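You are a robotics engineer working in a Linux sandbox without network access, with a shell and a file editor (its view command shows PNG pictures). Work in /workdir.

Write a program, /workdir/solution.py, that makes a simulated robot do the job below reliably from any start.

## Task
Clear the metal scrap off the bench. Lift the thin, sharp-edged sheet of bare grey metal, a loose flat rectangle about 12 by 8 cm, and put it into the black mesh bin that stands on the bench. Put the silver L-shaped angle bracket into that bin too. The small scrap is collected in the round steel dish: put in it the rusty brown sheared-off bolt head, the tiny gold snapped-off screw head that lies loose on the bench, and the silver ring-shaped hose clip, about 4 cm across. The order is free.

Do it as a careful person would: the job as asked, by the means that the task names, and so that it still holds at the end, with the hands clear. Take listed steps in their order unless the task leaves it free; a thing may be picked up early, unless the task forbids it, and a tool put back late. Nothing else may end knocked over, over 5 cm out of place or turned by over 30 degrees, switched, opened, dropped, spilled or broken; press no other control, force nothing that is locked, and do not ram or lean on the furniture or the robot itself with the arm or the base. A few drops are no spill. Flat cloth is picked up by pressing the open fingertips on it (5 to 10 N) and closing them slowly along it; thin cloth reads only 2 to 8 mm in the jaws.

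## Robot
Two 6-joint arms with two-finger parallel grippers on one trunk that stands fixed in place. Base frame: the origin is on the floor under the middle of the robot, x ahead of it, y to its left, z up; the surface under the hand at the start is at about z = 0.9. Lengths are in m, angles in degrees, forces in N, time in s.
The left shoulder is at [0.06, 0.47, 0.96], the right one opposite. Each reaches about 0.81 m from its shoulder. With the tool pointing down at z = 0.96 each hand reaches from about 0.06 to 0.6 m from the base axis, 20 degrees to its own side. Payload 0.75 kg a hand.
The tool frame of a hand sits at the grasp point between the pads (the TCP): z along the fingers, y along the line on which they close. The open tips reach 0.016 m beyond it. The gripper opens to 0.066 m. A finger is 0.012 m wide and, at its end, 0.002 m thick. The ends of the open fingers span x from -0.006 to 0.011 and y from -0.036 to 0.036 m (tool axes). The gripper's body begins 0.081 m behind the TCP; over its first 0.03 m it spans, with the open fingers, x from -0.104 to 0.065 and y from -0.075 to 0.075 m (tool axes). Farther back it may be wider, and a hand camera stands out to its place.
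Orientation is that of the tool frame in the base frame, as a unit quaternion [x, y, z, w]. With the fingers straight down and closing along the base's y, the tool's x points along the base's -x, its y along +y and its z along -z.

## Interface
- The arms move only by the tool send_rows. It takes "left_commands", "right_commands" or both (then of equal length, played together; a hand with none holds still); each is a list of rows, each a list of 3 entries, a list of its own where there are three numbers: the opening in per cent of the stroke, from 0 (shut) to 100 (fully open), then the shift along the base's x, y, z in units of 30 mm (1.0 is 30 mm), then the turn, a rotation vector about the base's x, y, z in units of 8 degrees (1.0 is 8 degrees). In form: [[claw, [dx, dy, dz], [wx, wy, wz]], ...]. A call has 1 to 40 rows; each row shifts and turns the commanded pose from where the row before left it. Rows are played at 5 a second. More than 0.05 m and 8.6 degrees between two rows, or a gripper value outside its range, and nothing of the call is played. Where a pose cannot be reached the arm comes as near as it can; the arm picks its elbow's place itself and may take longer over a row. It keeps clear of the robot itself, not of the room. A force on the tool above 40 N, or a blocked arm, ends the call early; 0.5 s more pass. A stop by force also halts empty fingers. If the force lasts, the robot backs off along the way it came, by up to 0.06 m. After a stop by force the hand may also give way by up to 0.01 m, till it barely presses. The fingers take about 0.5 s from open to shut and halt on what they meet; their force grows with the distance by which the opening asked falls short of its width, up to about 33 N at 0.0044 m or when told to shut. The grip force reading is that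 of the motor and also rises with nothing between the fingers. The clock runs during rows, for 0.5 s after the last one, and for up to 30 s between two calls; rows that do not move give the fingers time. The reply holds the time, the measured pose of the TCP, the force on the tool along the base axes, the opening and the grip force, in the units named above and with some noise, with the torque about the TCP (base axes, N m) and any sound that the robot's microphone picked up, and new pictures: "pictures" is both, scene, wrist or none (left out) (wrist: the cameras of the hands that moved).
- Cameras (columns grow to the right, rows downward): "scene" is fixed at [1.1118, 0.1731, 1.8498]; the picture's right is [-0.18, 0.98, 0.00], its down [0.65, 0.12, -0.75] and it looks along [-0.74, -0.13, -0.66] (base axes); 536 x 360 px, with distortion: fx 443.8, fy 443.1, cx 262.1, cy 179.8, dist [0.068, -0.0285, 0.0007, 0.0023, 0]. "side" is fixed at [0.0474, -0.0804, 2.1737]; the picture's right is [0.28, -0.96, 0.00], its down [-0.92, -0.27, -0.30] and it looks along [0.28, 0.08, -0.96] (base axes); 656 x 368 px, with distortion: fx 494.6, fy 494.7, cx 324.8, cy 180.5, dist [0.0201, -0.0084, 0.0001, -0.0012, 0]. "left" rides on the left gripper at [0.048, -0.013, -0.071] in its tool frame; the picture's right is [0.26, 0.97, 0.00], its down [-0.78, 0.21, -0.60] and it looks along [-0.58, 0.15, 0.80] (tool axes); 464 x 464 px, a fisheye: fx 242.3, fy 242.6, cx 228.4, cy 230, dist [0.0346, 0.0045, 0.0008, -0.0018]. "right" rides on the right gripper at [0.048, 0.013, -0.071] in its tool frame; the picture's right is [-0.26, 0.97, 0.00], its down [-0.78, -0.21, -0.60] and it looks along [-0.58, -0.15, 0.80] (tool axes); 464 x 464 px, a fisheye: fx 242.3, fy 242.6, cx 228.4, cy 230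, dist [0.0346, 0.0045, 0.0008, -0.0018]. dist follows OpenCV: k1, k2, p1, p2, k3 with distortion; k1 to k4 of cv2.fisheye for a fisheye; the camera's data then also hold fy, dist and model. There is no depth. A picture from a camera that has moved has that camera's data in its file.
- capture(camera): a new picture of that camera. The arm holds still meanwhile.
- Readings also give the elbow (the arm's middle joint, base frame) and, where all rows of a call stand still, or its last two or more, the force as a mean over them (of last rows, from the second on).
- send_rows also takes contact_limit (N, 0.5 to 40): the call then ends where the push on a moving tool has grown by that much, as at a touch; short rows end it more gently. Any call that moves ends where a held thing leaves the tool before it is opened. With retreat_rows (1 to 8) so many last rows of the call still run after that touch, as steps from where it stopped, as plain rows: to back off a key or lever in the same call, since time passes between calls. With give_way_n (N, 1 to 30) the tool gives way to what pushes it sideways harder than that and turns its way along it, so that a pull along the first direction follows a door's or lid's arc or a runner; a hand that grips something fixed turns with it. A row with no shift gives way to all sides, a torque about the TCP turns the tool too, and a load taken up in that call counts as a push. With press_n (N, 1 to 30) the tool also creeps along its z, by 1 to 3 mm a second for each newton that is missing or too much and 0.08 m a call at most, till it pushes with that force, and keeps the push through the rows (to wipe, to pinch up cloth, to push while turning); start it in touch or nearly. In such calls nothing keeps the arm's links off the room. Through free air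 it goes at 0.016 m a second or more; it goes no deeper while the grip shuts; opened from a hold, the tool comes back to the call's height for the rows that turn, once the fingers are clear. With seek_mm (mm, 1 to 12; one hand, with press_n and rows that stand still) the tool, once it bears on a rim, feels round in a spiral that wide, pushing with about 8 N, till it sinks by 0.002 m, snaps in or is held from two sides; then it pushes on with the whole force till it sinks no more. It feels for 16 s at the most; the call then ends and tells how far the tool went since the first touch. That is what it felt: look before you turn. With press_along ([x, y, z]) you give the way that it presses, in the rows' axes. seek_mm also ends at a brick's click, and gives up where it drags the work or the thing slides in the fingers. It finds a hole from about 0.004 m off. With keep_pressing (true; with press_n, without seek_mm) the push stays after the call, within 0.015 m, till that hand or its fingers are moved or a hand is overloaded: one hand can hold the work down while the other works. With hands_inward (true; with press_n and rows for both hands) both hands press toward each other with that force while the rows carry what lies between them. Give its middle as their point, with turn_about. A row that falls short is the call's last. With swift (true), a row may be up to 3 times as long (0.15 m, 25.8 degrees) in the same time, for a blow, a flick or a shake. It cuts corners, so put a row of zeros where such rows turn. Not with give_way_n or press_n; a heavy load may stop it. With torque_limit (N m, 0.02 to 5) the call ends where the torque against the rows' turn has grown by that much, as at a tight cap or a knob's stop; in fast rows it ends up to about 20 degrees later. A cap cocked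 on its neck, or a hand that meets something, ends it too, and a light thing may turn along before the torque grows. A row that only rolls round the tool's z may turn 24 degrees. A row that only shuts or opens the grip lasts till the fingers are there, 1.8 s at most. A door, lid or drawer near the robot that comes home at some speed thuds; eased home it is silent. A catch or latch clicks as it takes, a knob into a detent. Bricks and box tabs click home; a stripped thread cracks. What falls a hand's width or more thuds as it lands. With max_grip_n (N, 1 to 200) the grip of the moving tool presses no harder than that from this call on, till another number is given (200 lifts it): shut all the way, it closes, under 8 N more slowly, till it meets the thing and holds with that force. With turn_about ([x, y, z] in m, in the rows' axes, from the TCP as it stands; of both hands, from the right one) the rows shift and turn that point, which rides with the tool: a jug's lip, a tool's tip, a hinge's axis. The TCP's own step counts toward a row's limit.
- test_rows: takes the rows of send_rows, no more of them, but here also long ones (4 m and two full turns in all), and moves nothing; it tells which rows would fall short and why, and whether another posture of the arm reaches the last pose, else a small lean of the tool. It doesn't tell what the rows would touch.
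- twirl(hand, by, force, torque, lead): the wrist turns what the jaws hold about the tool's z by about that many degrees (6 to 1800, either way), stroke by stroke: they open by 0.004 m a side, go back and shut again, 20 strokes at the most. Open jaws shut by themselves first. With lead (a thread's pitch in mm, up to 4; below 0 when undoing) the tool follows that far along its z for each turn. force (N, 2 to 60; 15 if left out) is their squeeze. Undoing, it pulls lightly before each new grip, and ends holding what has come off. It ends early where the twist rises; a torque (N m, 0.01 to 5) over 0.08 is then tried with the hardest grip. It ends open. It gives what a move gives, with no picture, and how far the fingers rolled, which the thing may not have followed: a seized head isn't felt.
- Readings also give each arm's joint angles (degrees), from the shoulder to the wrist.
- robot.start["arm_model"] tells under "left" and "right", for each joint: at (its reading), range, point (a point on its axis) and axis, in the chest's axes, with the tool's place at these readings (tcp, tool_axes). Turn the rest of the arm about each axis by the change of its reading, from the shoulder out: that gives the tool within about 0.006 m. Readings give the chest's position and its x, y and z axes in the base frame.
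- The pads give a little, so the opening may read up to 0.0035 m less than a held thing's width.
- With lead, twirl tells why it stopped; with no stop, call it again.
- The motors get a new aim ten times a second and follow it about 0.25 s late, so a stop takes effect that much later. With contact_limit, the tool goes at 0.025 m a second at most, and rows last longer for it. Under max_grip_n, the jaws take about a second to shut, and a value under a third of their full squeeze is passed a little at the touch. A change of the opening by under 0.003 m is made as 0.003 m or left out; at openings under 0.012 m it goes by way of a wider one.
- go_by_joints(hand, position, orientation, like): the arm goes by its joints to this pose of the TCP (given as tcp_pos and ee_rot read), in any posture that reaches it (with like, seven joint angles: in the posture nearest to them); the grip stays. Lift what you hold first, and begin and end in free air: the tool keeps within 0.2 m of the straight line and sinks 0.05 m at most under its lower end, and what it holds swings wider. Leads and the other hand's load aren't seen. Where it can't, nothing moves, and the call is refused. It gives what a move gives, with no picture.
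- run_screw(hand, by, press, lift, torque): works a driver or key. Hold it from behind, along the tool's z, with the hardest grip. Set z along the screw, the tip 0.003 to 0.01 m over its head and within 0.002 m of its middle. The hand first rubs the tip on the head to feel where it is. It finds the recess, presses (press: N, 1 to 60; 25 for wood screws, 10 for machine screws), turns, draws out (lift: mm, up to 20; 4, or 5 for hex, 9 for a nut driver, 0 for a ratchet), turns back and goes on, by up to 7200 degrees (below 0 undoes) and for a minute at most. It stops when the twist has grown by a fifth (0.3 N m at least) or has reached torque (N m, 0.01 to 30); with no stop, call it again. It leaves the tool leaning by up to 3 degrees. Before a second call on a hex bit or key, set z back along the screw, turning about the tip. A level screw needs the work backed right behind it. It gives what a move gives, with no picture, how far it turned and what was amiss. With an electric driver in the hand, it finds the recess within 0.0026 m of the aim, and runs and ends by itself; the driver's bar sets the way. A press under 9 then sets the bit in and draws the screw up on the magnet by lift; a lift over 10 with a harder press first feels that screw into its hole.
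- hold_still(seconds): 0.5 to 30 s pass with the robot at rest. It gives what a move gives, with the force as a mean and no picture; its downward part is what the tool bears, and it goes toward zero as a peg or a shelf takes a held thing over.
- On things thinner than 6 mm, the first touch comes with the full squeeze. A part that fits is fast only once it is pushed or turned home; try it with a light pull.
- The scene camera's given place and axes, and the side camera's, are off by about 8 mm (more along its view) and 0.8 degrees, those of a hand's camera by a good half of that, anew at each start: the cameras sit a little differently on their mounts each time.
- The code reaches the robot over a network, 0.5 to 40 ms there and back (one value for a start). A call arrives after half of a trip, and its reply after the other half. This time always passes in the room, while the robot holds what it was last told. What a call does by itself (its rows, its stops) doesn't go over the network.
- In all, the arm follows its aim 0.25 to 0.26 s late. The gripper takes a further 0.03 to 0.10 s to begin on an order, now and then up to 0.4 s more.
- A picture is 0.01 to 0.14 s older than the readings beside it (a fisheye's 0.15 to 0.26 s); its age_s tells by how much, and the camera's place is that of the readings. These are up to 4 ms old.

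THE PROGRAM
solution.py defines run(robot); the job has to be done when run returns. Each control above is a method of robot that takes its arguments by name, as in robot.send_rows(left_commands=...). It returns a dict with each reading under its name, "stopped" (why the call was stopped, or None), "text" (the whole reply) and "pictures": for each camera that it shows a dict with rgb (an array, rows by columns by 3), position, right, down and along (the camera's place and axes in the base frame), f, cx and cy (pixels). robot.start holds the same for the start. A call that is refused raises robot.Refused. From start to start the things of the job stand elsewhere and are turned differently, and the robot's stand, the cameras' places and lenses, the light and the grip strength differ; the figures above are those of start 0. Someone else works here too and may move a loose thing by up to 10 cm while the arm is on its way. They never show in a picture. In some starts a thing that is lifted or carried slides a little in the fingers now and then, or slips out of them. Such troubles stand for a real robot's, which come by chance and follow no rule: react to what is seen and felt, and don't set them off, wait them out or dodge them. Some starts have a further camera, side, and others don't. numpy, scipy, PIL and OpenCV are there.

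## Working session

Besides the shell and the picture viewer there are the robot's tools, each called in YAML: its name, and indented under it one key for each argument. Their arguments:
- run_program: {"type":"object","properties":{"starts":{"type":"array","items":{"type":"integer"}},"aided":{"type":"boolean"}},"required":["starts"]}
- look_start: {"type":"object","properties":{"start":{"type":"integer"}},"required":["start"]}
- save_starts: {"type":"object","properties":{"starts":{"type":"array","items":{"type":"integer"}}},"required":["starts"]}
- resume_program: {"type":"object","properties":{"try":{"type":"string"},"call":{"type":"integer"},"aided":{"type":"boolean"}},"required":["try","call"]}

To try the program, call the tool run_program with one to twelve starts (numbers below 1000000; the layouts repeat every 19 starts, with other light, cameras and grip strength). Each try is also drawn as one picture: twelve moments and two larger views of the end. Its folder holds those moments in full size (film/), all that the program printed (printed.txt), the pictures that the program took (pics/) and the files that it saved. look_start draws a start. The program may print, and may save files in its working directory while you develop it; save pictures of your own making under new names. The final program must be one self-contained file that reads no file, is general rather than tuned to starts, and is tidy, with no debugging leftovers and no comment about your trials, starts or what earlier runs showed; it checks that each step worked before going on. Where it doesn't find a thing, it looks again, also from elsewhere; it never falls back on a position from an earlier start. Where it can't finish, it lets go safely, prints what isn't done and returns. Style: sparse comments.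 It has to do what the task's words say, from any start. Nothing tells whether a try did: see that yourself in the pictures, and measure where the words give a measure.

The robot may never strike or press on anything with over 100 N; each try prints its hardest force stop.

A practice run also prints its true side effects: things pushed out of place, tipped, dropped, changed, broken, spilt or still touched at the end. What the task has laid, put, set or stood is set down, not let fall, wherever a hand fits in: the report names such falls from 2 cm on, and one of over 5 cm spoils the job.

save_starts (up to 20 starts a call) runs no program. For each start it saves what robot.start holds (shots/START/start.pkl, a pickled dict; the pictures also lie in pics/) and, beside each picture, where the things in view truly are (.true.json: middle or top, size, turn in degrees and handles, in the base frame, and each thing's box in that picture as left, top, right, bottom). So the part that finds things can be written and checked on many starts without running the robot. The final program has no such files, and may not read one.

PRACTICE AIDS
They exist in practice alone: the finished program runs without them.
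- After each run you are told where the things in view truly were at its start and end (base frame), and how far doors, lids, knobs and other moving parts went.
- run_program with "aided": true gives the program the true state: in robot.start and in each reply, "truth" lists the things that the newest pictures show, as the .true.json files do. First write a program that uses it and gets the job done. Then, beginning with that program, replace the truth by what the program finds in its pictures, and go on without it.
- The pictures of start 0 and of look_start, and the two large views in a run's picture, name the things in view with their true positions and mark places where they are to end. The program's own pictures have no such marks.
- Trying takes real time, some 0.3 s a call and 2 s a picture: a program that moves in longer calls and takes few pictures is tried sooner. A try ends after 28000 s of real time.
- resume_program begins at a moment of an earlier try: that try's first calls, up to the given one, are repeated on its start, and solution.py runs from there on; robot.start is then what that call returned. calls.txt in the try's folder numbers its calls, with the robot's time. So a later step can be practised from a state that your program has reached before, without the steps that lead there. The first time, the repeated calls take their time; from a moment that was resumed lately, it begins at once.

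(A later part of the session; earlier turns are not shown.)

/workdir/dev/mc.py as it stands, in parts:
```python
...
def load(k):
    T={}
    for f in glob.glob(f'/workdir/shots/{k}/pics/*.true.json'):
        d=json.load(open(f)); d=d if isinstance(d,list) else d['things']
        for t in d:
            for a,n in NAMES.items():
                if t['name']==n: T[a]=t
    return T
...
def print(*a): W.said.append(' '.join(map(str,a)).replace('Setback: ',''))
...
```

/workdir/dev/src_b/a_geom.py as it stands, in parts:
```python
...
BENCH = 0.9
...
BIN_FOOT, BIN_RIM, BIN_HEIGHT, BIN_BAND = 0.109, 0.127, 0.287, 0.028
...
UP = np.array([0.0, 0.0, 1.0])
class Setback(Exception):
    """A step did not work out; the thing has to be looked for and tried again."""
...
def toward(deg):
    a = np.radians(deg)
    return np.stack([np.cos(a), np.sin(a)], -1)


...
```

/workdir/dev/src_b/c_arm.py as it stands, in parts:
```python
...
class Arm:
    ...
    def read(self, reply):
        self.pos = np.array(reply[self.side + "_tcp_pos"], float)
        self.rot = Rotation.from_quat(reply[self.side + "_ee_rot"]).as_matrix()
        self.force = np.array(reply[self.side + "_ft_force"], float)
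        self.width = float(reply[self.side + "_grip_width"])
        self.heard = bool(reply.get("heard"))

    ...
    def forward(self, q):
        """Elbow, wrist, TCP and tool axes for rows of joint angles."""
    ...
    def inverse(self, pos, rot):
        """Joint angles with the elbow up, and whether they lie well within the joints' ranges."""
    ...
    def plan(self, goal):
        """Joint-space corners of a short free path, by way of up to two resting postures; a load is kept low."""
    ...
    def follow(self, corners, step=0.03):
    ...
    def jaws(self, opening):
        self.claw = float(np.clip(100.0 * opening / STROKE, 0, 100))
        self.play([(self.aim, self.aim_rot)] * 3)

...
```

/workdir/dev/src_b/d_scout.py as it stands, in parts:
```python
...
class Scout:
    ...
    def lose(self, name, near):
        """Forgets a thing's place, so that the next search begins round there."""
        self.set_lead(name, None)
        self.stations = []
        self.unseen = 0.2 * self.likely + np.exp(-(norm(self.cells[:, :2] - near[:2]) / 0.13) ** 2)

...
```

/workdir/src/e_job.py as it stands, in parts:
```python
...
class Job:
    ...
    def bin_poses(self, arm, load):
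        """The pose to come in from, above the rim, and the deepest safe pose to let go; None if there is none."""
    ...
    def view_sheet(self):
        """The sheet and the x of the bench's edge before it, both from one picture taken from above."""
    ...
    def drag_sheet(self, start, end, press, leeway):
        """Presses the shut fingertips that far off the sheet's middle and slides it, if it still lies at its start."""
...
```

```bash
cd /workdir && cat dev/inject2.py; cat dev/log.py; cat mkfinal.py
```

```text
_work = Job.work
def work(self):
    attempt(self.scout.begin)
    attempt(self.scout.search, FINDERS)
    def plant():
        rng = np.random.default_rng(int(abs(self.room.bin[1]) * 1e5))
        name = str(rng.choice(["screw", "screw", "clip", "bolt"]))
        gap = rng.uniform(0.014, 0.032) + (BULK[name][0] - 0.006)
        arm = self.take(name)
        load, arm.load = arm.load, Arm.NO_LOAD
        opts = []
        for ang in range(100, 261, 10):
            xy = self.room.bin + (BIN_FOOT + gap) * toward(ang)
            if self.room.low_gap(at(xy, BENCH)) < 0.05 or norm(xy - self.scout.leads["sheet"].xy) < 0.12:
                continue
            s = Sighting(self.scout.first_views["left"], xy, 1.0, 0.0)
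            g = self.grasp_for(arm, "screw", s, -0.008)
            opts.append((g.cost + rng.uniform(0, 3), g, xy))
        _, g, xy = min(opts, key=lambda o: o[0])
        LOG("INJECT", name, round(gap, 3), xy.round(3), g.cost)
        print("planted", name, round(gap, 3), xy.round(3))
        arm.load = load
        arm.travel(g.pos + HOVER * UP, g.rot)
        self.set_down(arm, name, g.pos)
        arm.park()
        self.scout.lose(name, xy + rng.normal(0, 0.04, 2))
        for k in ("bracket", "sheet", "clip", "bolt", "screw"):
            if k != name:
                self.done.add(k)
    attempt(plant)
    begin, Scout.begin = Scout.begin, lambda s: None
    _work(self)
Job.work = work


_LOG = []
_N = [0]
def LOG(*a):
    _LOG.append("%d " % _N[0] + " ".join(str(x) for x in a).replace("np.float64", "").replace("array", "").replace("(", "").replace(")", ""))
class _Robot:
    def __init__(self, r): self._r = r; self.start = r.start; self.Refused = r.Refused
    def __getattr__(self, k):
        f = getattr(self._r, k)
        def g(**kw):
            _N[0] += 1
            r = f(**kw)
            for key in r:
                if ("sound" in key or "heard" in key) and r[key]: LOG("SOUND", key, r[key])
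            return r
        return g
_run = run
def run(robot):
    np.set_printoptions(suppress=True, linewidth=200)
    import builtins, traceback, pickle
    views = {}
    init = View.__init__
    def keep(self, picture, room, wood=None, hand=None, mount=np.zeros(3), balls=()):
        init(self, picture, room, wood, hand, mount, balls)
        if wood is None: LOG("wood", self.wood.round(3))
        views[_N[0]] = dict(pic={k: v for k, v in picture.items() if k not in ("rgb", "truth")}, room=dict(room.__dict__), wood=wood, hand=hand, mount=mount, balls=balls)
    View.__init__ = keep
    def pr(*a):
        LOG("PRINT", *a); builtins.print(*a)
    globals()["print"] = pr
    try:
        _run(_Robot(robot))
    except Exception:
        LOG(traceback.format_exc()); builtins.print(traceback.format_exc()[-300:])
    open("log.txt", "w").write("\n".join(_LOG) + "\n")
    pickle.dump(views, open("views.pkl", "wb"))
import re,ast,sys
s=''.join(open('/workdir/src/'+f).read() for f in('a_geom.py','b_see.py','b_things.py','c_arm.py','d_scout.py','e_job.py'))
s=''.join(l for l in s.splitlines(True) if not (l.strip().startswith('LOG(') or '#dbg' in l or '.info =' in l))
s=re.sub(r'    (\w+) = (Sighting\(.*\))\n    return (\[?)\1(\]?)\n',r'    return \3\2\4\n',s)
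s=re.sub(r'\n{4,}','\n\n\n',s)
s=re.sub(r'([^\n])\n\n# ------',r'\1\n\n\n# ------',s)
ast.parse(s)
assert 'LOG' not in s
open(sys.argv[1] if len(sys.argv)>1 else '/workdir/solution.py','w').write(s)
for i,l in enumerate(s.split('\n'),1):
    if len(l)>120: print('long',i,len(l),l.strip()[:60])
print(s.count('\n'),'lines')
```

```bash
cd /workdir && cat > dev/inject3.py <<'E'

_work, _put = Job.work, Job.put_in_bin
_drops = [2]
def work(self):
    self.done |= {"clip", "bolt", "screw"}
    _work(self)
def put(self, arm, name):
    if name != "sheet" or not _drops[0]:
        return _put(self, arm, name)
    _drops[0] -= 1
    rng = np.random.default_rng(int(abs(arm.pos[1]) * 1e6))
    entry, low, rot = self.bin_poses(arm, arm.load)
    corners = arm.plan(arm.inverse(entry + 0.01 * UP, rot)[0])
    qs = np.vstack([np.linspace(a, b, 60) for a, b in zip(corners, corners[1:])])
    h = BENCH + rng.uniform(0.1, 0.27)
    i = int(np.argmax(arm.forward(qs)[2][:, 2] > h))
    arm.follow(corners[:i // 60 + 1] + [qs[i]])
    print("test drop at", arm.pos.round(3))
    arm.jaws(0.03)
    self.dropped[name] = arm.pos + arm.rot @ arm.load[:, :3].mean(0)
    arm.load = Arm.NO_LOAD
    self.scout.lose(name, arm.pos)
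    raise Setback("test drop")
Job.work, Job.put_in_bin = work, put
E
cat src/a_geom.py src/b_see.py src/b_things.py src/c_arm.py src/d_scout.py src/e_job.py dev/inject3.py dev/log.py > solution.py; python -c "import ast;ast.parse(open('solution.py').read())"
```

```text
(no output)
```

run_program:
  starts: [545,529,532,535,534,530]

```text
start 545: the program ran to its end; ended at 994 s after 610 calls; force stops 0; side effects: box cover on the floor; box cover was dropped, not set down; picture: runs/034_start545/film.png
truly, at the start (base frame, m): box cover plate middle [0.43, -0.37, 0.901], turned -90.0 degrees; waste paper basket middle [0.58, -0.15, 1.045], turned -90.0 degrees; angle bracket middle [0.509, -0.335, 0.925], turned 19.0 degrees; sheared bolt head middle [0.316, 0.213, 0.905], turned 163.0 degrees; steel parts dish middle [0.531, 0.233, 0.921], turned 26.0 degrees; snapped screw head middle [0.415, -0.118, 0.904], turned 166.0 degrees; hose clip middle [0.438, 0.09, 0.906], turned 171.0 degrees
truly, at the end (base frame, m): box cover plate middle [0.189, -0.624, 0.001], turned -147.0 degrees; waste paper basket middle [0.58, -0.15, 1.045], turned -90.0 degrees; angle bracket middle [0.634, -0.198, 0.921], turned -38.0 degrees; sheared bolt head middle [0.316, 0.213, 0.905], turned 163.0 degrees; steel parts dish middle [0.531, 0.233, 0.921], turned 26.0 degrees; snapped screw head middle [0.415, -0.118, 0.904], turned 166.0 degrees; hose clip middle [0.438, 0.09, 0.906], turned 171.0 degrees
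truly, parts that move: clear bit cover turns from 0 (shut) to 200 (open) degrees: 200 at the start, 200 to 200 on the way, 200 at the end; gauge spindle turns from 0 (shut) to 122 (open) degrees: 0 at the start, 0 to 0 on the way, 0 at the end; red peak hand turns from 0 (shut) to 124 (open) degrees: 0 at the start, 0 to 0 on the way, 0 at the end; purple case lid turns from 0 (shut) to 191 (open) degrees: 190.6 at the start, 190.6 to 190.6 on the way, 190.6 at the end
test drop at [ 0.34  -0.29   1.149]
Setback: test drop.
test drop at [ 0.383 -0.363  1.094]
Setback: test drop.
Setback: the sheet or its container was not found.
Setback: the sheet or its container was not found.
Setback: the sheet or its container was not found.
Setback: the sheet or its container was not found.
Setback: the sheet or its container was not found.
Setback: the sheet or its container was not found.
Not done: sheet

start 529: the program ran to its end; ended at 533 s after 373 calls; force stops 0; side effects: none; picture: runs/034_start529/film.png
truly, at the start (base frame, m): box cover plate middle [0.43, -0.42, 0.901], turned -90.0 degrees; waste paper basket middle [0.606, -0.248, 1.045], turned 0.0 degrees; angle bracket middle [0.438, -0.559, 0.925], turned 104.0 degrees; sheared bolt head middle [0.408, 0.26, 0.905], turned -40.0 degrees; steel parts dish middle [0.536, 0.184, 0.921], turned -82.0 degrees; snapped screw head middle [0.372, -0.049, 0.904], turned 111.0 degrees; hose clip middle [0.443, 0.015, 0.906], turned -10.0 degrees
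truly, at the end (base frame, m): box cover plate middle [0.62, -0.273, 0.905], turned -82.0 degrees; waste paper basket middle [0.612, -0.247, 1.045], turned 0.0 degrees; angle bracket middle [0.632, -0.18, 0.929], turned -81.0 degrees; sheared bolt head middle [0.408, 0.26, 0.905], turned -40.0 degrees; steel parts dish middle [0.536, 0.184, 0.921], turned -82.0 degrees; snapped screw head middle [0.372, -0.049, 0.904], turned 111.0 degrees; hose clip middle [0.473, 0.026, 0.906], turned -58.0 degrees
truly, parts that move: clear bit cover turns from 0 (shut) to 200 (open) degrees: 200 at the start, 200 to 200 on the way, 200 at the end
test drop at [ 0.419 -0.13   1.123]
Setback: test drop.
test drop at [0.384 0.028 1.03 ]
Setback: test drop.
All the scrap is cleared.

start 532: the program ran to its end; ended at 954 s after 526 calls; force stops 0; side effects: box cover is still touched; picture: runs/034_start532/film.png
truly, at the start (base frame, m): box cover plate middle [0.38, -0.42, 0.901], turned -90.0 degrees; waste paper basket middle [0.517, -0.136, 1.045], turned 179.0 degrees; angle bracket middle [0.465, -0.41, 0.925], turned -13.0 degrees; sheared bolt head middle [0.343, 0.09, 0.905], turned -147.0 degrees; steel parts dish middle [0.484, 0.115, 0.921], turned 11.0 degrees; snapped screw head middle [0.26, -0.064, 0.904], turned 51.0 degrees; hose clip middle [0.283, 0.036, 0.906], turned 137.0 degrees
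truly, at the end (base frame, m): box cover plate middle [0.093, 0.008, 0.834], turned 24.0 degrees; waste paper basket middle [0.517, -0.136, 1.045], turned 179.0 degrees; angle bracket middle [0.537, -0.189, 0.929], turned 41.0 degrees; sheared bolt head middle [0.343, 0.09, 0.905], turned -147.0 degrees; steel parts dish middle [0.484, 0.115, 0.921], turned 11.0 degrees; snapped screw head middle [0.26, -0.064, 0.904], turned 51.0 degrees; hose clip middle [0.283, 0.036, 0.906], turned 137.0 degrees
truly, parts that move: clear bit cover turns from 0 (shut) to 200 (open) degrees: 200 at the start, 200 to 200 on the way, 200 at the end; purple case lid turns from 0 (shut) to 191 (open) degrees: 190.6 at the start, 190.6 to 190.6 on the way, 190.6 at the end; gauge spindle turns from 0 (shut) to 122 (open) degrees: 0 at the start, 0 to 0 on the way, 0 at the end; red peak hand turns from 0 (shut) to 124 (open) degrees: 0 at the start, 0 to 0 on the way, 0 at the end
test drop at [ 0.304 -0.056  1.105]
Setback: test drop.
Setback: the sheet or its container was not found.
Setback: the sheet or its container was not found.
Setback: the sheet or its container was not found.
Setback: the sheet or its container was not found.
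Setback: the sheet or its container was not found.
Setback: the sheet or its container was not found.
Setback: the sheet or its container was not found.
Not done: sheet

start 535: the program ran to its end; ended at 610 s after 423 calls; force stops 0; side effects: none; picture: runs/034_start535/film.png
truly, at the start (base frame, m): box cover plate middle [0.38, -0.12, 0.901], turned -90.0 degrees; waste paper basket middle [0.508, 0.127, 1.045], turned -174.0 degrees; angle bracket middle [0.461, -0.289, 0.925], turned 157.0 degrees; sheared bolt head middle [0.363, 0.452, 0.905], turned -68.0 degrees; steel parts dish middle [0.502, 0.377, 0.921], turned -70.0 degrees; snapped screw head middle [0.29, 0.095, 0.904], turned -149.0 degrees; hose clip middle [0.272, 0.211, 0.906], turned -147.0 degrees; ten millimetre washer middle [0.57, -0.615, 0.901], turned -65.0 degrees; ten millimetre nut middle [0.6, -0.565, 0.904], turned -90.0 degrees
truly, at the end (base frame, m): box cover plate middle [0.531, 0.138, 0.905], turned 36.0 degrees; waste paper basket middle [0.508, 0.129, 1.045], turned -174.0 degrees; angle bracket middle [0.549, 0.068, 0.929], turned 55.0 degrees; sheared bolt head middle [0.363, 0.452, 0.905], turned -68.0 degrees; steel parts dish middle [0.502, 0.377, 0.921], turned -70.0 degrees; hose clip middle [0.272, 0.211, 0.906], turned -147.0 degrees; ten millimetre washer middle [0.57, -0.615, 0.901], turned -65.0 degrees; ten millimetre nut middle [0.6, -0.565, 0.904], turned -90.0 degrees
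truly, parts that move: gauge spindle turns from 0 (shut) to 122 (open) degrees: 0 at the start, 0 to 0 on the way, 0 at the end; clear bit cover turns from 0 (shut) to 200 (open) degrees: 200 at the start, 200 to 200 on the way, 200 at the end; red peak hand turns from 0 (shut) to 124 (open) degrees: 0 at the start, 0 to 0 on the way, 0 at the end; purple case lid turns from 0 (shut) to 191 (open) degrees: 190.6 at the start, 190.6 to 190.6 on the way, 190.6 at the end
test drop at [ 0.33  -0.045  1.067]
Setback: test drop.
test drop at [ 0.305 -0.064  1.011]
Setback: test drop.
All the scrap is cleared.

start 534: the program ran to its end; ended at 451 s after 337 calls; force stops 0; side effects: none; picture: runs/034_start534/film.png
truly, at the start (base frame, m): box cover plate middle [0.38, -0.32, 0.901], turned -90.0 degrees; waste paper basket middle [0.53, -0.1, 1.045], turned -90.0 degrees; angle bracket middle [0.498, -0.466, 0.925], turned 122.0 degrees; sheared bolt head middle [0.334, 0.2, 0.905], turned -80.0 degrees; steel parts dish middle [0.487, 0.232, 0.921], turned 95.0 degrees; snapped screw head middle [0.322, -0.012, 0.904], turned -75.0 degrees; hose clip middle [0.309, 0.101, 0.906], turned 27.0 degrees
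truly, at the end (base frame, m): box cover plate middle [0.533, -0.082, 0.905], turned -115.0 degrees; waste paper basket middle [0.531, -0.099, 1.045], turned -90.0 degrees; angle bracket middle [0.479, -0.024, 0.921], turned 176.0 degrees; sheared bolt head middle [0.334, 0.2, 0.905], turned -80.0 degrees; steel parts dish middle [0.487, 0.232, 0.921], turned 95.0 degrees; snapped screw head middle [0.295, -0.002, 0.904], turned -93.0 degrees; hose clip middle [0.309, 0.101, 0.906], turned 27.0 degrees
truly, parts that move: gauge spindle turns from 0 (shut) to 122 (open) degrees: 0 at the start, 0 to 0 on the way, 0 at the end; clear bit cover turns from 0 (shut) to 200 (open) degrees: 200 at the start, 200 to 200 on the way, 200 at the end; red peak hand turns from 0 (shut) to 124 (open) degrees: 0 at the start, 0 to 0 on the way, 0 at the end; purple case lid turns from 0 (shut) to 191 (open) degrees: 190.6 at the start, 190.6 to 190.6 on the way, 190.6 at the end
test drop at [ 0.287 -0.142  0.997]
Setback: test drop.
test drop at [ 0.297 -0.053  1.075]
Setback: test drop.
All the scrap is cleared.

start 530: the program ran to its end; ended at 1025 s after 629 calls; force stops 0; side effects: none; picture: runs/034_start530/film.png
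truly, at the start (base frame, m): box cover plate middle [0.43, -0.17, 0.901], turned -90.0 degrees; waste paper basket middle [0.566, 0.1, 1.045], turned 89.0 degrees; angle bracket middle [0.523, -0.325, 0.925], turned 54.0 degrees; sheared bolt head middle [0.511, 0.445, 0.905], turned 27.0 degrees; steel parts dish middle [0.541, 0.333, 0.921], turned 83.0 degrees; snapped screw head middle [0.375, 0.129, 0.904], turned 90.0 degrees; hose clip middle [0.337, 0.217, 0.906], turned 60.0 degrees
truly, at the end (base frame, m): box cover plate middle [0.502, -0.004, 0.94], turned -41.0 degrees; waste paper basket middle [0.566, 0.1, 1.045], turned 89.0 degrees; angle bracket middle [0.513, 0.112, 0.921], turned -123.0 degrees; sheared bolt head middle [0.511, 0.445, 0.905], turned 27.0 degrees; steel parts dish middle [0.541, 0.333, 0.921], turned 83.0 degrees; hose clip middle [0.337, 0.217, 0.906], turned 60.0 degrees
truly, parts that move: clear bit cover turns from 0 (shut) to 200 (open) degrees: 200 at the start, 200 to 200 on the way, 200 at the end; gauge spindle turns from 0 (shut) to 122 (open) degrees: 0 at the start, 0 to 0 on the way, 0 at the end; red peak hand turns from 0 (shut) to 124 (open) degrees: 0 at the start, 0 to 0 on the way, 0 at the end; purple case lid turns from 0 (shut) to 191 (open) degrees: 190.6 at the start, 190.6 to 190.6 on the way, 190.6 at the end
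test drop at [ 0.362 -0.042  1.028]
Setback: test drop.
test drop at [ 0.376 -0.027  1.09 ]
Setback: test drop.
Setback: the sheet or its container was not found.
Setback: the sheet or its container was not found.
Setback: the sheet or its container was not found.
Setback: the sheet or its container was not found.
Setback: the sheet or its container was not found.
Setback: the sheet or its container was not found.
Not done: sheet
```

```bash
cd /workdir && for f in runs/034_start*/log.txt; do echo == $f; grep "draw out\|pinch at\|test drop at\| sheet left\| sheet right\| under \|CRASH\|grip sheet" $f | cut -c1-110 | tail -26; done
```

```text
== runs/034_start529/log.txt
61 pinch at right -0.18
66 sheet right [ 0.4283 -0.4205] 0.2979 1.0 0.3019
85 under 1.0 1.0
101 sheet right [ 0.3585 -0.1853] 0.3028 1.0 0.3019
120 under 1.0 1.0
133 sheet right [ 0.3137 -0.1852] 0.3013 0.65 0.3011
162 grip sheet 0.0029 [ 1.  -0.5  1.3]
168 PRINT test drop at [ 0.419 -0.13   1.123]
173 pinch at right 0.08
178 sheet right [0.3843 0.0883] 0.2992 1.0 0.3011
198 under 1.0 1.0
211 sheet left [0.3524 0.0783] 0.303 0.72 0.3015
230 under 1.0 1.0
244 sheet left [0.316  0.0765] 0.3028 0.74 0.3015
275 grip sheet 0.0032 [ 0.4  4.6 -0.4]
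282 PRINT test drop at [0.384 0.028 1.03 ]
287 pinch at right 0.08
292 sheet right [0.3269 0.0742] 0.2998 0.73 0.3015
312 under 1.0 1.0
327 sheet left [0.3153 0.077 ] 0.3022 0.7 0.3015
357 grip sheet 0.0032 [ 0.8 -1.6  1.3]
== runs/034_start530/log.txt
82 pinch at left -0.08
88 sheet right [ 0.4223 -0.1674] 0.2915 1.0 0.2961
107 under 1.0 1.0
121 sheet right [ 0.3433 -0.0714] 0.2898 1.0 0.2957
140 under 1.0 1.0
154 sheet right [ 0.309  -0.0666] 0.2957 0.63 0.2947
191 grip sheet 0.0028 [ 0.4 12.7 -0.9]
198 PRINT test drop at [ 0.362 -0.042  1.028]
203 pinch at left -0.08
209 sheet right [ 0.3981 -0.08  ] 0.2888 1.0 0.2947
228 under 1.0 1.0
242 sheet right [ 0.3392 -0.0794] 0.288 0.99 0.2943
261 under 1.0 1.0
275 sheet right [ 0.311 -0.072] 0.2958 0.62 0.2938
314 grip sheet 0.0028 [ 1.1  8.  -0.3]
321 PRINT test drop at [ 0.376 -0.027  1.09 ]
== runs/034_start532/log.txt
50 pinch at right -0.18
55 sheet right [ 0.3781 -0.4239] 0.2482 1.0 0.2484
75 under 1.0 1.0
92 sheet right [ 0.3061 -0.1901] 0.2513 1.0 0.248
112 under 1.0 1.0
125 sheet right [ 0.271  -0.1885] 0.2529 0.64 0.2483
156 grip sheet 0.003 [ 1.  -4.1 -0.9]
162 PRINT test drop at [ 0.304 -0.056  1.105]
== runs/034_start534/log.txt
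33 pinch at right -0.18
38 sheet right [ 0.3783 -0.325 ] 0.2478 1.0 0.2476
57 under 1.0 1.0
72 sheet right [ 0.3034 -0.178 ] 0.2491 1.0 0.2489
92 under 1.0 1.0
105 sheet right [ 0.2656 -0.1759] 0.2505 0.65 0.2501
134 grip sheet 0.0028 [-0.3  6.4  0.2]
140 PRINT test drop at [ 0.287 -0.142  0.997]
145 pinch at right -0.14
150 sheet right [ 0.3237 -0.1396] 0.2496 1.0 0.2501
169 under 1.0 1.0
182 sheet right [ 0.2665 -0.1371] 0.2505 0.65 0.2506
211 grip sheet 0.0031 [ 1.5  3.8 -0.1]
217 PRINT test drop at [ 0.297 -0.053  1.075]
222 pinch at right -0.08
228 sheet left [0.3928 0.022 ] 0.2557 1.0 0.2506
246 under 1.0 1.0
260 sheet right [ 0.3068 -0.0866] 0.2496 0.97 0.251
279 under 1.0 1.0
292 sheet right [ 0.2655 -0.0852] 0.2508 0.63 0.2512
321 grip sheet 0.0031 [ 0.2  3.1 -0.2]
== runs/034_start535/log.txt
101 pinch at left -0.08
107 sheet right [ 0.37   -0.1238] 0.2425 1.0 0.2466
125 under 1.0 1.0
139 sheet right [ 0.2979 -0.0808] 0.2445 1.0 0.2466
158 under 1.0 1.0
172 sheet right [ 0.256  -0.0798] 0.2438 0.64 0.246
205 grip sheet 0.0036 [ 0.3 -1.5 -2.9]
212 PRINT test drop at [ 0.33  -0.045  1.067]
221 pinch at left -0.08
226 sheet right [ 0.4101 -0.0984] 0.2441 1.0 0.2455
244 under 1.0 1.0
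258 sheet right [ 0.3038 -0.0834] 0.2448 1.0 0.2455
277 under 1.0 1.0
291 sheet right [ 0.2581 -0.0797] 0.2445 0.64 0.2452
325 grip sheet 0.0038 [ 1.6 -1.5 -4.4]
332 PRINT test drop at [ 0.305 -0.064  1.011]
337 pinch at left -0.08
343 sheet right [ 0.3088 -0.0875] 0.2443 1.0 0.2452
361 under 1.0 1.0
375 sheet right [ 0.2578 -0.0831] 0.2426 0.63 0.2448
407 grip sheet 0.0036 [  0.1 -14.1  -3.6]
== runs/034_start545/log.txt
50 pinch at right -0.18
55 sheet right [ 0.4292 -0.3655] 0.2984 1.0 0.2998
75 under 1.0 1.0
91 sheet right [ 0.3484 -0.1796] 0.295 1.0 0.2998
111 under 1.0 1.0
124 sheet right [ 0.3113 -0.1791] 0.2956 0.65 0.2983
153 grip sheet 0.0026 [ 0.2 -0.3 -0.3]
159 PRINT test drop at [ 0.34  -0.29   1.149]
164 draw out [ 0.441 -0.239] [ 0.372 -0.258]
184 under 1.0 1.0
192 pinch at right -0.18
197 sheet right [ 0.37   -0.2578] 0.2952 1.0 0.2983
217 under 1.0 1.0
230 sheet right [ 0.3494 -0.1783] 0.2955 0.92 0.2975
250 under 1.0 1.0
263 sheet right [ 0.3106 -0.1777] 0.2955 0.68 0.2975
294 grip sheet 0.0028 [1.1 0.9 0.4]
300 PRINT test drop at [ 0.383 -0.363  1.094]
```

```bash
cd /workdir && cat > dev/inject4.py <<'E'

_work, _take_sheet, _grasp_for = Job.work, Job.take_sheet, Job.grasp_for
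_plant = [1]
def work(self):
    self.done |= {"bolt", "screw"}
    _work(self)
def grasp_for(self, arm, name, seen, margin):
    global LEANS
    old = LEANS
    if name == "clip":
        LEANS = [-40, 28] if int(self.room.bin[1] * 1e3) % 3 else [28]
    try:
        return _grasp_for(self, arm, name, seen, margin)
    finally:
        LEANS = old
def take_sheet(self):
    if _plant[0]:
        _plant[0] = 0
        rng = np.random.default_rng(int(abs(self.room.bin[1]) * 1e6))
        ang = rng.uniform(180, 275)
        away = toward(ang)
        sheet, _ = self.view_sheet()
        self.drag_sheet(sheet.xy, self.room.bin + 0.225 * away, np.zeros(2), 0.06)
        sheet = self.scout.leads["sheet"]
        gap = 0.06 * abs(math.cos(math.radians(sheet.yaw - ang))) + 0.04 * abs(math.sin(math.radians(sheet.yaw - ang)))
        goal = self.room.bin + (BIN_FOOT + min(gap, 0.05)) * away
        self.drag_sheet(sheet.xy, goal, 0.022 * away, 0.06)
        print("planted", round(ang), goal.round(3))
        self.scout.lose("sheet", goal)
        raise Setback("planted")
    return _take_sheet(self)
Job.work, Job.take_sheet, Job.grasp_for = work, take_sheet, grasp_for
E
cat src/a_geom.py src/b_see.py src/b_things.py src/c_arm.py src/d_scout.py src/e_job.py dev/inject4.py dev/log.py > solution.py; python -c "import ast;ast.parse(open('solution.py').read())"
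```

```text
(no output)
```

run_program:
  starts: [545,529,532,535,534,530]

```text
start 545: the program ran to its end; ended at 466 s after 359 calls; force stops 0; side effects: none; picture: runs/035_start545/film.png
truly, at the start (base frame, m): box cover plate middle [0.43, -0.37, 0.901], turned -90.0 degrees; waste paper basket middle [0.58, -0.15, 1.045], turned -90.0 degrees; angle bracket middle [0.509, -0.335, 0.925], turned 19.0 degrees; sheared bolt head middle [0.316, 0.213, 0.905], turned 163.0 degrees; steel parts dish middle [0.531, 0.233, 0.921], turned 26.0 degrees; snapped screw head middle [0.415, -0.118, 0.904], turned 166.0 degrees; hose clip middle [0.438, 0.09, 0.906], turned 171.0 degrees
truly, at the end (base frame, m): box cover plate middle [0.603, -0.143, 0.905], turned -134.0 degrees; waste paper basket middle [0.581, -0.146, 1.045], turned -90.0 degrees; angle bracket middle [0.538, -0.096, 0.906], turned 126.0 degrees; sheared bolt head middle [0.316, 0.213, 0.905], turned 163.0 degrees; steel parts dish middle [0.531, 0.233, 0.921], turned 26.0 degrees; snapped screw head middle [0.415, -0.118, 0.904], turned 166.0 degrees; hose clip middle [0.535, 0.231, 0.92], turned -111.0 degrees
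truly, parts that move: purple case lid turns from 0 (shut) to 191 (open) degrees: 190.6 at the start, 190.6 to 190.6 on the way, 190.6 at the end; clear bit cover turns from 0 (shut) to 200 (open) degrees: 200 at the start, 200 to 200 on the way, 200 at the end
planted 273 [ 0.582 -0.314]
Setback: planted.
All the scrap is cleared.

start 529: the program ran to its end; ended at 499 s after 353 calls; force stops 0; side effects: dish was pushed out of place; picture: runs/035_start529/film.png
truly, at the start (base frame, m): box cover plate middle [0.43, -0.42, 0.901], turned -90.0 degrees; waste paper basket middle [0.606, -0.248, 1.045], turned 0.0 degrees; angle bracket middle [0.438, -0.559, 0.925], turned 104.0 degrees; sheared bolt head middle [0.408, 0.26, 0.905], turned -40.0 degrees; steel parts dish middle [0.536, 0.184, 0.921], turned -82.0 degrees; snapped screw head middle [0.372, -0.049, 0.904], turned 111.0 degrees; hose clip middle [0.443, 0.015, 0.906], turned -10.0 degrees
truly, at the end (base frame, m): box cover plate middle [0.619, -0.28, 0.905], turned 99.0 degrees; waste paper basket middle [0.604, -0.254, 1.045], turned -1.0 degrees; angle bracket middle [0.59, -0.182, 0.929], turned -88.0 degrees; steel parts dish middle [0.593, 0.192, 0.921], turned -87.0 degrees; snapped screw head middle [0.372, -0.049, 0.904], turned 111.0 degrees; hose clip middle [0.627, 0.192, 0.92], turned 76.0 degrees
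truly, parts that move: clear bit cover turns from 0 (shut) to 200 (open) degrees: 200 at the start, 200 to 200 on the way, 200 at the end; purple case lid turns from 0 (shut) to 191 (open) degrees: 190.6 at the start, 190.6 to 190.6 on the way, 190.6 at the end
planted 197 [ 0.453 -0.3  ]
Setback: planted.
All the scrap is cleared.

start 532: the program ran to its end; ended at 415 s after 313 calls; force stops 0; side effects: none; picture: runs/035_start532/film.png
truly, at the start (base frame, m): box cover plate middle [0.38, -0.42, 0.901], turned -90.0 degrees; waste paper basket middle [0.517, -0.136, 1.045], turned 179.0 degrees; angle bracket middle [0.465, -0.41, 0.925], turned -13.0 degrees; sheared bolt head middle [0.343, 0.09, 0.905], turned -147.0 degrees; steel parts dish middle [0.484, 0.115, 0.921], turned 11.0 degrees; snapped screw head middle [0.26, -0.064, 0.904], turned 51.0 degrees; hose clip middle [0.283, 0.036, 0.906], turned 137.0 degrees
truly, at the end (base frame, m): box cover plate middle [0.545, -0.155, 0.907], turned 49.0 degrees; waste paper basket middle [0.518, -0.132, 1.045], turned 180.0 degrees; angle bracket middle [0.587, -0.114, 0.929], turned -132.0 degrees; sheared bolt head middle [0.343, 0.09, 0.905], turned -147.0 degrees; steel parts dish middle [0.484, 0.115, 0.921], turned 11.0 degrees; snapped screw head middle [0.26, -0.064, 0.904], turned 51.0 degrees; hose clip middle [0.506, 0.115, 0.92], turned 102.0 degrees
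truly, parts that move: purple case lid turns from 0 (shut) to 191 (open) degrees: 190.6 at the start, 190.6 to 190.6 on the way, 190.6 at the end; clear bit cover turns from 0 (shut) to 200 (open) degrees: 200 at the start, 200 to 200 on the way, 200 at the end
planted 185 [ 0.361 -0.152]
Setback: planted.
All the scrap is cleared.

start 535: the program ran to its end; ended at 454 s after 327 calls; force stops 0; side effects: none; picture: runs/035_start535/film.png
truly, at the start (base frame, m): box cover plate middle [0.38, -0.12, 0.901], turned -90.0 degrees; waste paper basket middle [0.508, 0.127, 1.045], turned -174.0 degrees; angle bracket middle [0.461, -0.289, 0.925], turned 157.0 degrees; sheared bolt head middle [0.363, 0.452, 0.905], turned -68.0 degrees; steel parts dish middle [0.502, 0.377, 0.921], turned -70.0 degrees; snapped screw head middle [0.29, 0.095, 0.904], turned -149.0 degrees; hose clip middle [0.272, 0.211, 0.906], turned -147.0 degrees; ten millimetre washer middle [0.57, -0.615, 0.901], turned -65.0 degrees; ten millimetre nut middle [0.6, -0.565, 0.904], turned -90.0 degrees
truly, at the end (base frame, m): box cover plate middle [0.523, 0.14, 0.923], turned 71.0 degrees; waste paper basket middle [0.516, 0.141, 1.045], turned -174.0 degrees; angle bracket middle [0.567, 0.22, 0.921], turned 10.0 degrees; sheared bolt head middle [0.363, 0.452, 0.905], turned -68.0 degrees; steel parts dish middle [0.502, 0.377, 0.921], turned -70.0 degrees; snapped screw head middle [0.29, 0.095, 0.904], turned -149.0 degrees; hose clip middle [0.516, 0.385, 0.92], turned -135.0 degrees; ten millimetre washer middle [0.57, -0.615, 0.901], turned -65.0 degrees; ten millimetre nut middle [0.6, -0.565, 0.904], turned -90.0 degrees
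truly, parts that move: gauge spindle turns from 0 (shut) to 122 (open) degrees: 0 at the start, 0 to 0 on the way, 0 at the end; purple case lid turns from 0 (shut) to 191 (open) degrees: 190.6 at the start, 190.6 to 190.6 on the way, 190.6 at the end; clear bit cover turns from 0 (shut) to 200 (open) degrees: 200 at the start, 200 to 200 on the way, 200 at the end; red peak hand turns from 0 (shut) to 124 (open) degrees: 0 at the start, 0 to 0 on the way, 0 at the end
planted 239 [ 0.422 -0.004]
Setback: planted.
All the scrap is cleared.

start 534: the program ran to its end; ended at 390 s after 316 calls; force stops 0; side effects: none; picture: runs/035_start534/film.png
truly, at the start (base frame, m): box cover plate middle [0.38, -0.32, 0.901], turned -90.0 degrees; waste paper basket middle [0.53, -0.1, 1.045], turned -90.0 degrees; angle bracket middle [0.498, -0.466, 0.925], turned 122.0 degrees; sheared bolt head middle [0.334, 0.2, 0.905], turned -80.0 degrees; steel parts dish middle [0.487, 0.232, 0.921], turned 95.0 degrees; snapped screw head middle [0.322, -0.012, 0.904], turned -75.0 degrees; hose clip middle [0.309, 0.101, 0.906], turned 27.0 degrees
truly, at the end (base frame, m): box cover plate middle [0.524, -0.07, 0.907], turned -89.0 degrees; waste paper basket middle [0.529, -0.097, 1.045], turned -90.0 degrees; angle bracket middle [0.496, -0.134, 0.929], turned 9.0 degrees; sheared bolt head middle [0.334, 0.2, 0.905], turned -80.0 degrees; steel parts dish middle [0.487, 0.233, 0.921], turned 95.0 degrees; snapped screw head middle [0.322, -0.012, 0.904], turned -75.0 degrees; hose clip middle [0.51, 0.233, 0.92], turned 73.0 degrees
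truly, parts that move: purple case lid turns from 0 (shut) to 191 (open) degrees: 190.6 at the start, 190.6 to 190.6 on the way, 190.6 at the end; gauge spindle turns from 0 (shut) to 122 (open) degrees: 0 at the start, 0 to 0 on the way, 0 at the end; clear bit cover turns from 0 (shut) to 200 (open) degrees: 200 at the start, 200 to 200 on the way, 200 at the end; red peak hand turns from 0 (shut) to 124 (open) degrees: 0 at the start, 0 to 0 on the way, 0 at the end
planted 270 [ 0.526 -0.256]
Setback: planted.
All the scrap is cleared.

start 530: the program ran to its end; ended at 567 s after 411 calls; force stops 0; side effects: none; picture: runs/035_start530/film.png
truly, at the start (base frame, m): box cover plate middle [0.43, -0.17, 0.901], turned -90.0 degrees; waste paper basket middle [0.566, 0.1, 1.045], turned 89.0 degrees; angle bracket middle [0.523, -0.325, 0.925], turned 54.0 degrees; sheared bolt head middle [0.511, 0.445, 0.905], turned 27.0 degrees; steel parts dish middle [0.541, 0.333, 0.921], turned 83.0 degrees; snapped screw head middle [0.375, 0.129, 0.904], turned 90.0 degrees; hose clip middle [0.337, 0.217, 0.906], turned 60.0 degrees
truly, at the end (base frame, m): box cover plate middle [0.595, 0.111, 0.905], turned -40.0 degrees; waste paper basket middle [0.568, 0.1, 1.045], turned 89.0 degrees; angle bracket middle [0.496, 0.091, 0.906], turned -87.0 degrees; sheared bolt head middle [0.511, 0.445, 0.905], turned 27.0 degrees; steel parts dish middle [0.54, 0.333, 0.921], turned 83.0 degrees; snapped screw head middle [0.373, 0.133, 0.904], turned 87.0 degrees; hose clip middle [0.544, 0.335, 0.92], turned -47.0 degrees
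truly, parts that move: clear bit cover turns from 0 (shut) to 200 (open) degrees: 200 at the start, 200 to 200 on the way, 200 at the end; gauge spindle turns from 0 (shut) to 122 (open) degrees: 0 at the start, 0 to 0 on the way, 0 at the end; red peak hand turns from 0 (shut) to 124 (open) degrees: 0 at the start, 0 to 0 on the way, 0 at the end; purple case lid turns from 0 (shut) to 191 (open) degrees: 190.6 at the start, 190.6 to 190.6 on the way, 190.6 at the end
Setback: the left arm did not get there (stopped in row 3 (left hand): the held thing left the tool; the commanded pose is now the measured one).
planted 190 [0.41  0.082]
Setback: planted.
All the scrap is cleared.
```

```bash
cd /workdir && grep -v " feel " runs/035_start529/log.txt | cut -c1-150 | sed -n '/hover clip/,/in dish/p' | head -60; grep -h "draw out" runs/035_*/log.txt; python - <<'E'
from PIL import Image, ImageDraw
import glob,os,json,numpy as np
fs=[f for f in sorted(glob.glob('/workdir/runs/035_start529/pics/*left.png')) if int(os.path.basename(f)[:3])>18][:12]
W=464
im=Image.new('RGB',(4*W,3*W))
for i,f in enumerate(fs):
    p=Image.open(f).convert('RGB')
    d=json.load(open(f[:-3]+'json')); 
    R=np.array([d['right'],d['down'],d['along']]).T
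    T=np.array([[0.26,0.97,0],[-0.78,0.21,-0.6],[-0.58,0.15,0.8]]).T
    rot=R@np.linalg.inv(T)
    ImageDraw.Draw(p).text((5,5),os.path.basename(f)+' lean %d'%np.degrees(np.arcsin(-rot[2,0])),fill=(255,255,0))
    im.paste(p,((i%4)*W,(i//4)*W))
im.save('/workdir/pics/a.png')
E
```

```text
32 hover clip left 5.9 [0.445 0.019 0.917] 28.0 -90.0 0
36 steady clip [0.4438, 0.0226], 0.84, 265, None
38 steady clip [0.4439, 0.0226], 0.84, 265, None
39 check bin [ 0.612, -0.259], 0.86 {'bin': [ 0.61215668, -0.25896941], 'dish': [0.543, 0.177]} [ 0.605 -0.253]
43 aim clip [0.4432 0.0256 0.949 ] [0.4426, 0.0241], 0.78, 265
46 aim clip [0.4425 0.0265 0.9399] [0.4426, 0.024 ], 0.75, 265
61 aim clip [0.4429 0.025  0.9168] [0.4426, 0.0233], 0.57, 265
61 miss [ 0.  -0.3 -0. ]
62 gentle 0.0398 [-6.6  7.2  2.7]
63 grip clip 0.0392 [-7.9  7.1  2.9]
66 gate [0.425 0.075 0.983] [0.426 0.074 0.984] [0.539 0.189]
67 skim 0.161 [133.3 113.5   0.9] [ 18.8 -22.    5. ]
68 skim 0.137 [116.3  96.4   0. ] [ 12.2 -15.6   1.8]
69 skim 0.113 [98.5 80.  -3.8] [-7.   5.2 -8.6]
70 skim 0.088 [ 79.3  63.8 -11.3] [-16.3  14.   -7.7]
71 skim 0.063 [60.1 47.9 -5.5] [-4.8  1.9  3.4]
72 skim 0.039 [41.2 32.   3.1] [-20.2  14.5  -6.4]
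73 skim 0.018 [20.8 18.2  0.6] [-22.9  15.2  -7.7]
74 skim 0.016 [3.  3.8 1.1] [-25.6  14.9  -9. ]
76 dish [0.555 0.185 0.982] [0.605, 0.221], 0.73
77 gate [0.491 0.107 0.978] [0.492 0.108 0.976] [0.605 0.221]
78 skim 0.161 [132.1 113.5   2.6] [ 19.9 -17.5   4.4]
79 skim 0.14 [117.4  99.1  -2.9] [-7.2  5.8 -8.1]
80 skim 0.115 [99.5 81.4 -9.8] [-13.2  10.1  -6.6]
81 skim 0.091 [81.5 65.9 -5.9] [-16.1  10.7  -3.6]
82 skim 0.067 [62.4 50.7  0.5] [-20.4  11.7  -4.6]
83 skim 0.043 [41.9 35.9 -1.1] [-23.1  13.2  -6.7]
84 skim 0.018 [21.  18.   1.4] [-25.5  12.7  -7.4]
85 skim 0.017 [1.1 2.1 0.8] [-27.4  12.3  -8.5]
87 dish [0.622 0.219 0.978] [0.594, 0.191], 0.8
88 skim 0.04 [-13.4 -27.2  13.2] [ 26.5 -14.8   4.7]
89 skim 0.021 [-2.2 -9.1  1.1] [-8.4  6.5 -8. ]
90 skim 0.015 [ 1.2  0.2 -6.8] [-13.4   8.9  -7.6]
91 skim 0.016 [-0.1  0.9 -8.8] [-9.3  5.9 -1.4]
92 skim 0.017 [-0.8  1.5  0.3] [11.5 -7.9  4.8]
94 dish [0.611 0.19  0.974] [0.599, 0.189], 0.61
94 skim 0.012 [-0.7  1.5  0.6] [10.9 -7.1  5.7]
111 in dish clip [0.019, 0.001], 0.6
209 draw out [ 0.462 -0.29 ] [ 0.388 -0.299]
260 draw out [0.408 0.076] [0.357 0.068]
199 draw out [ 0.366 -0.163] [ 0.309 -0.169]
168 draw out [ 0.531 -0.268] [ 0.492 -0.303]
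179 draw out [ 0.588 -0.311] [ 0.552 -0.346]
207 draw out [ 0.551 -0.348] [ 0.507 -0.382]
```

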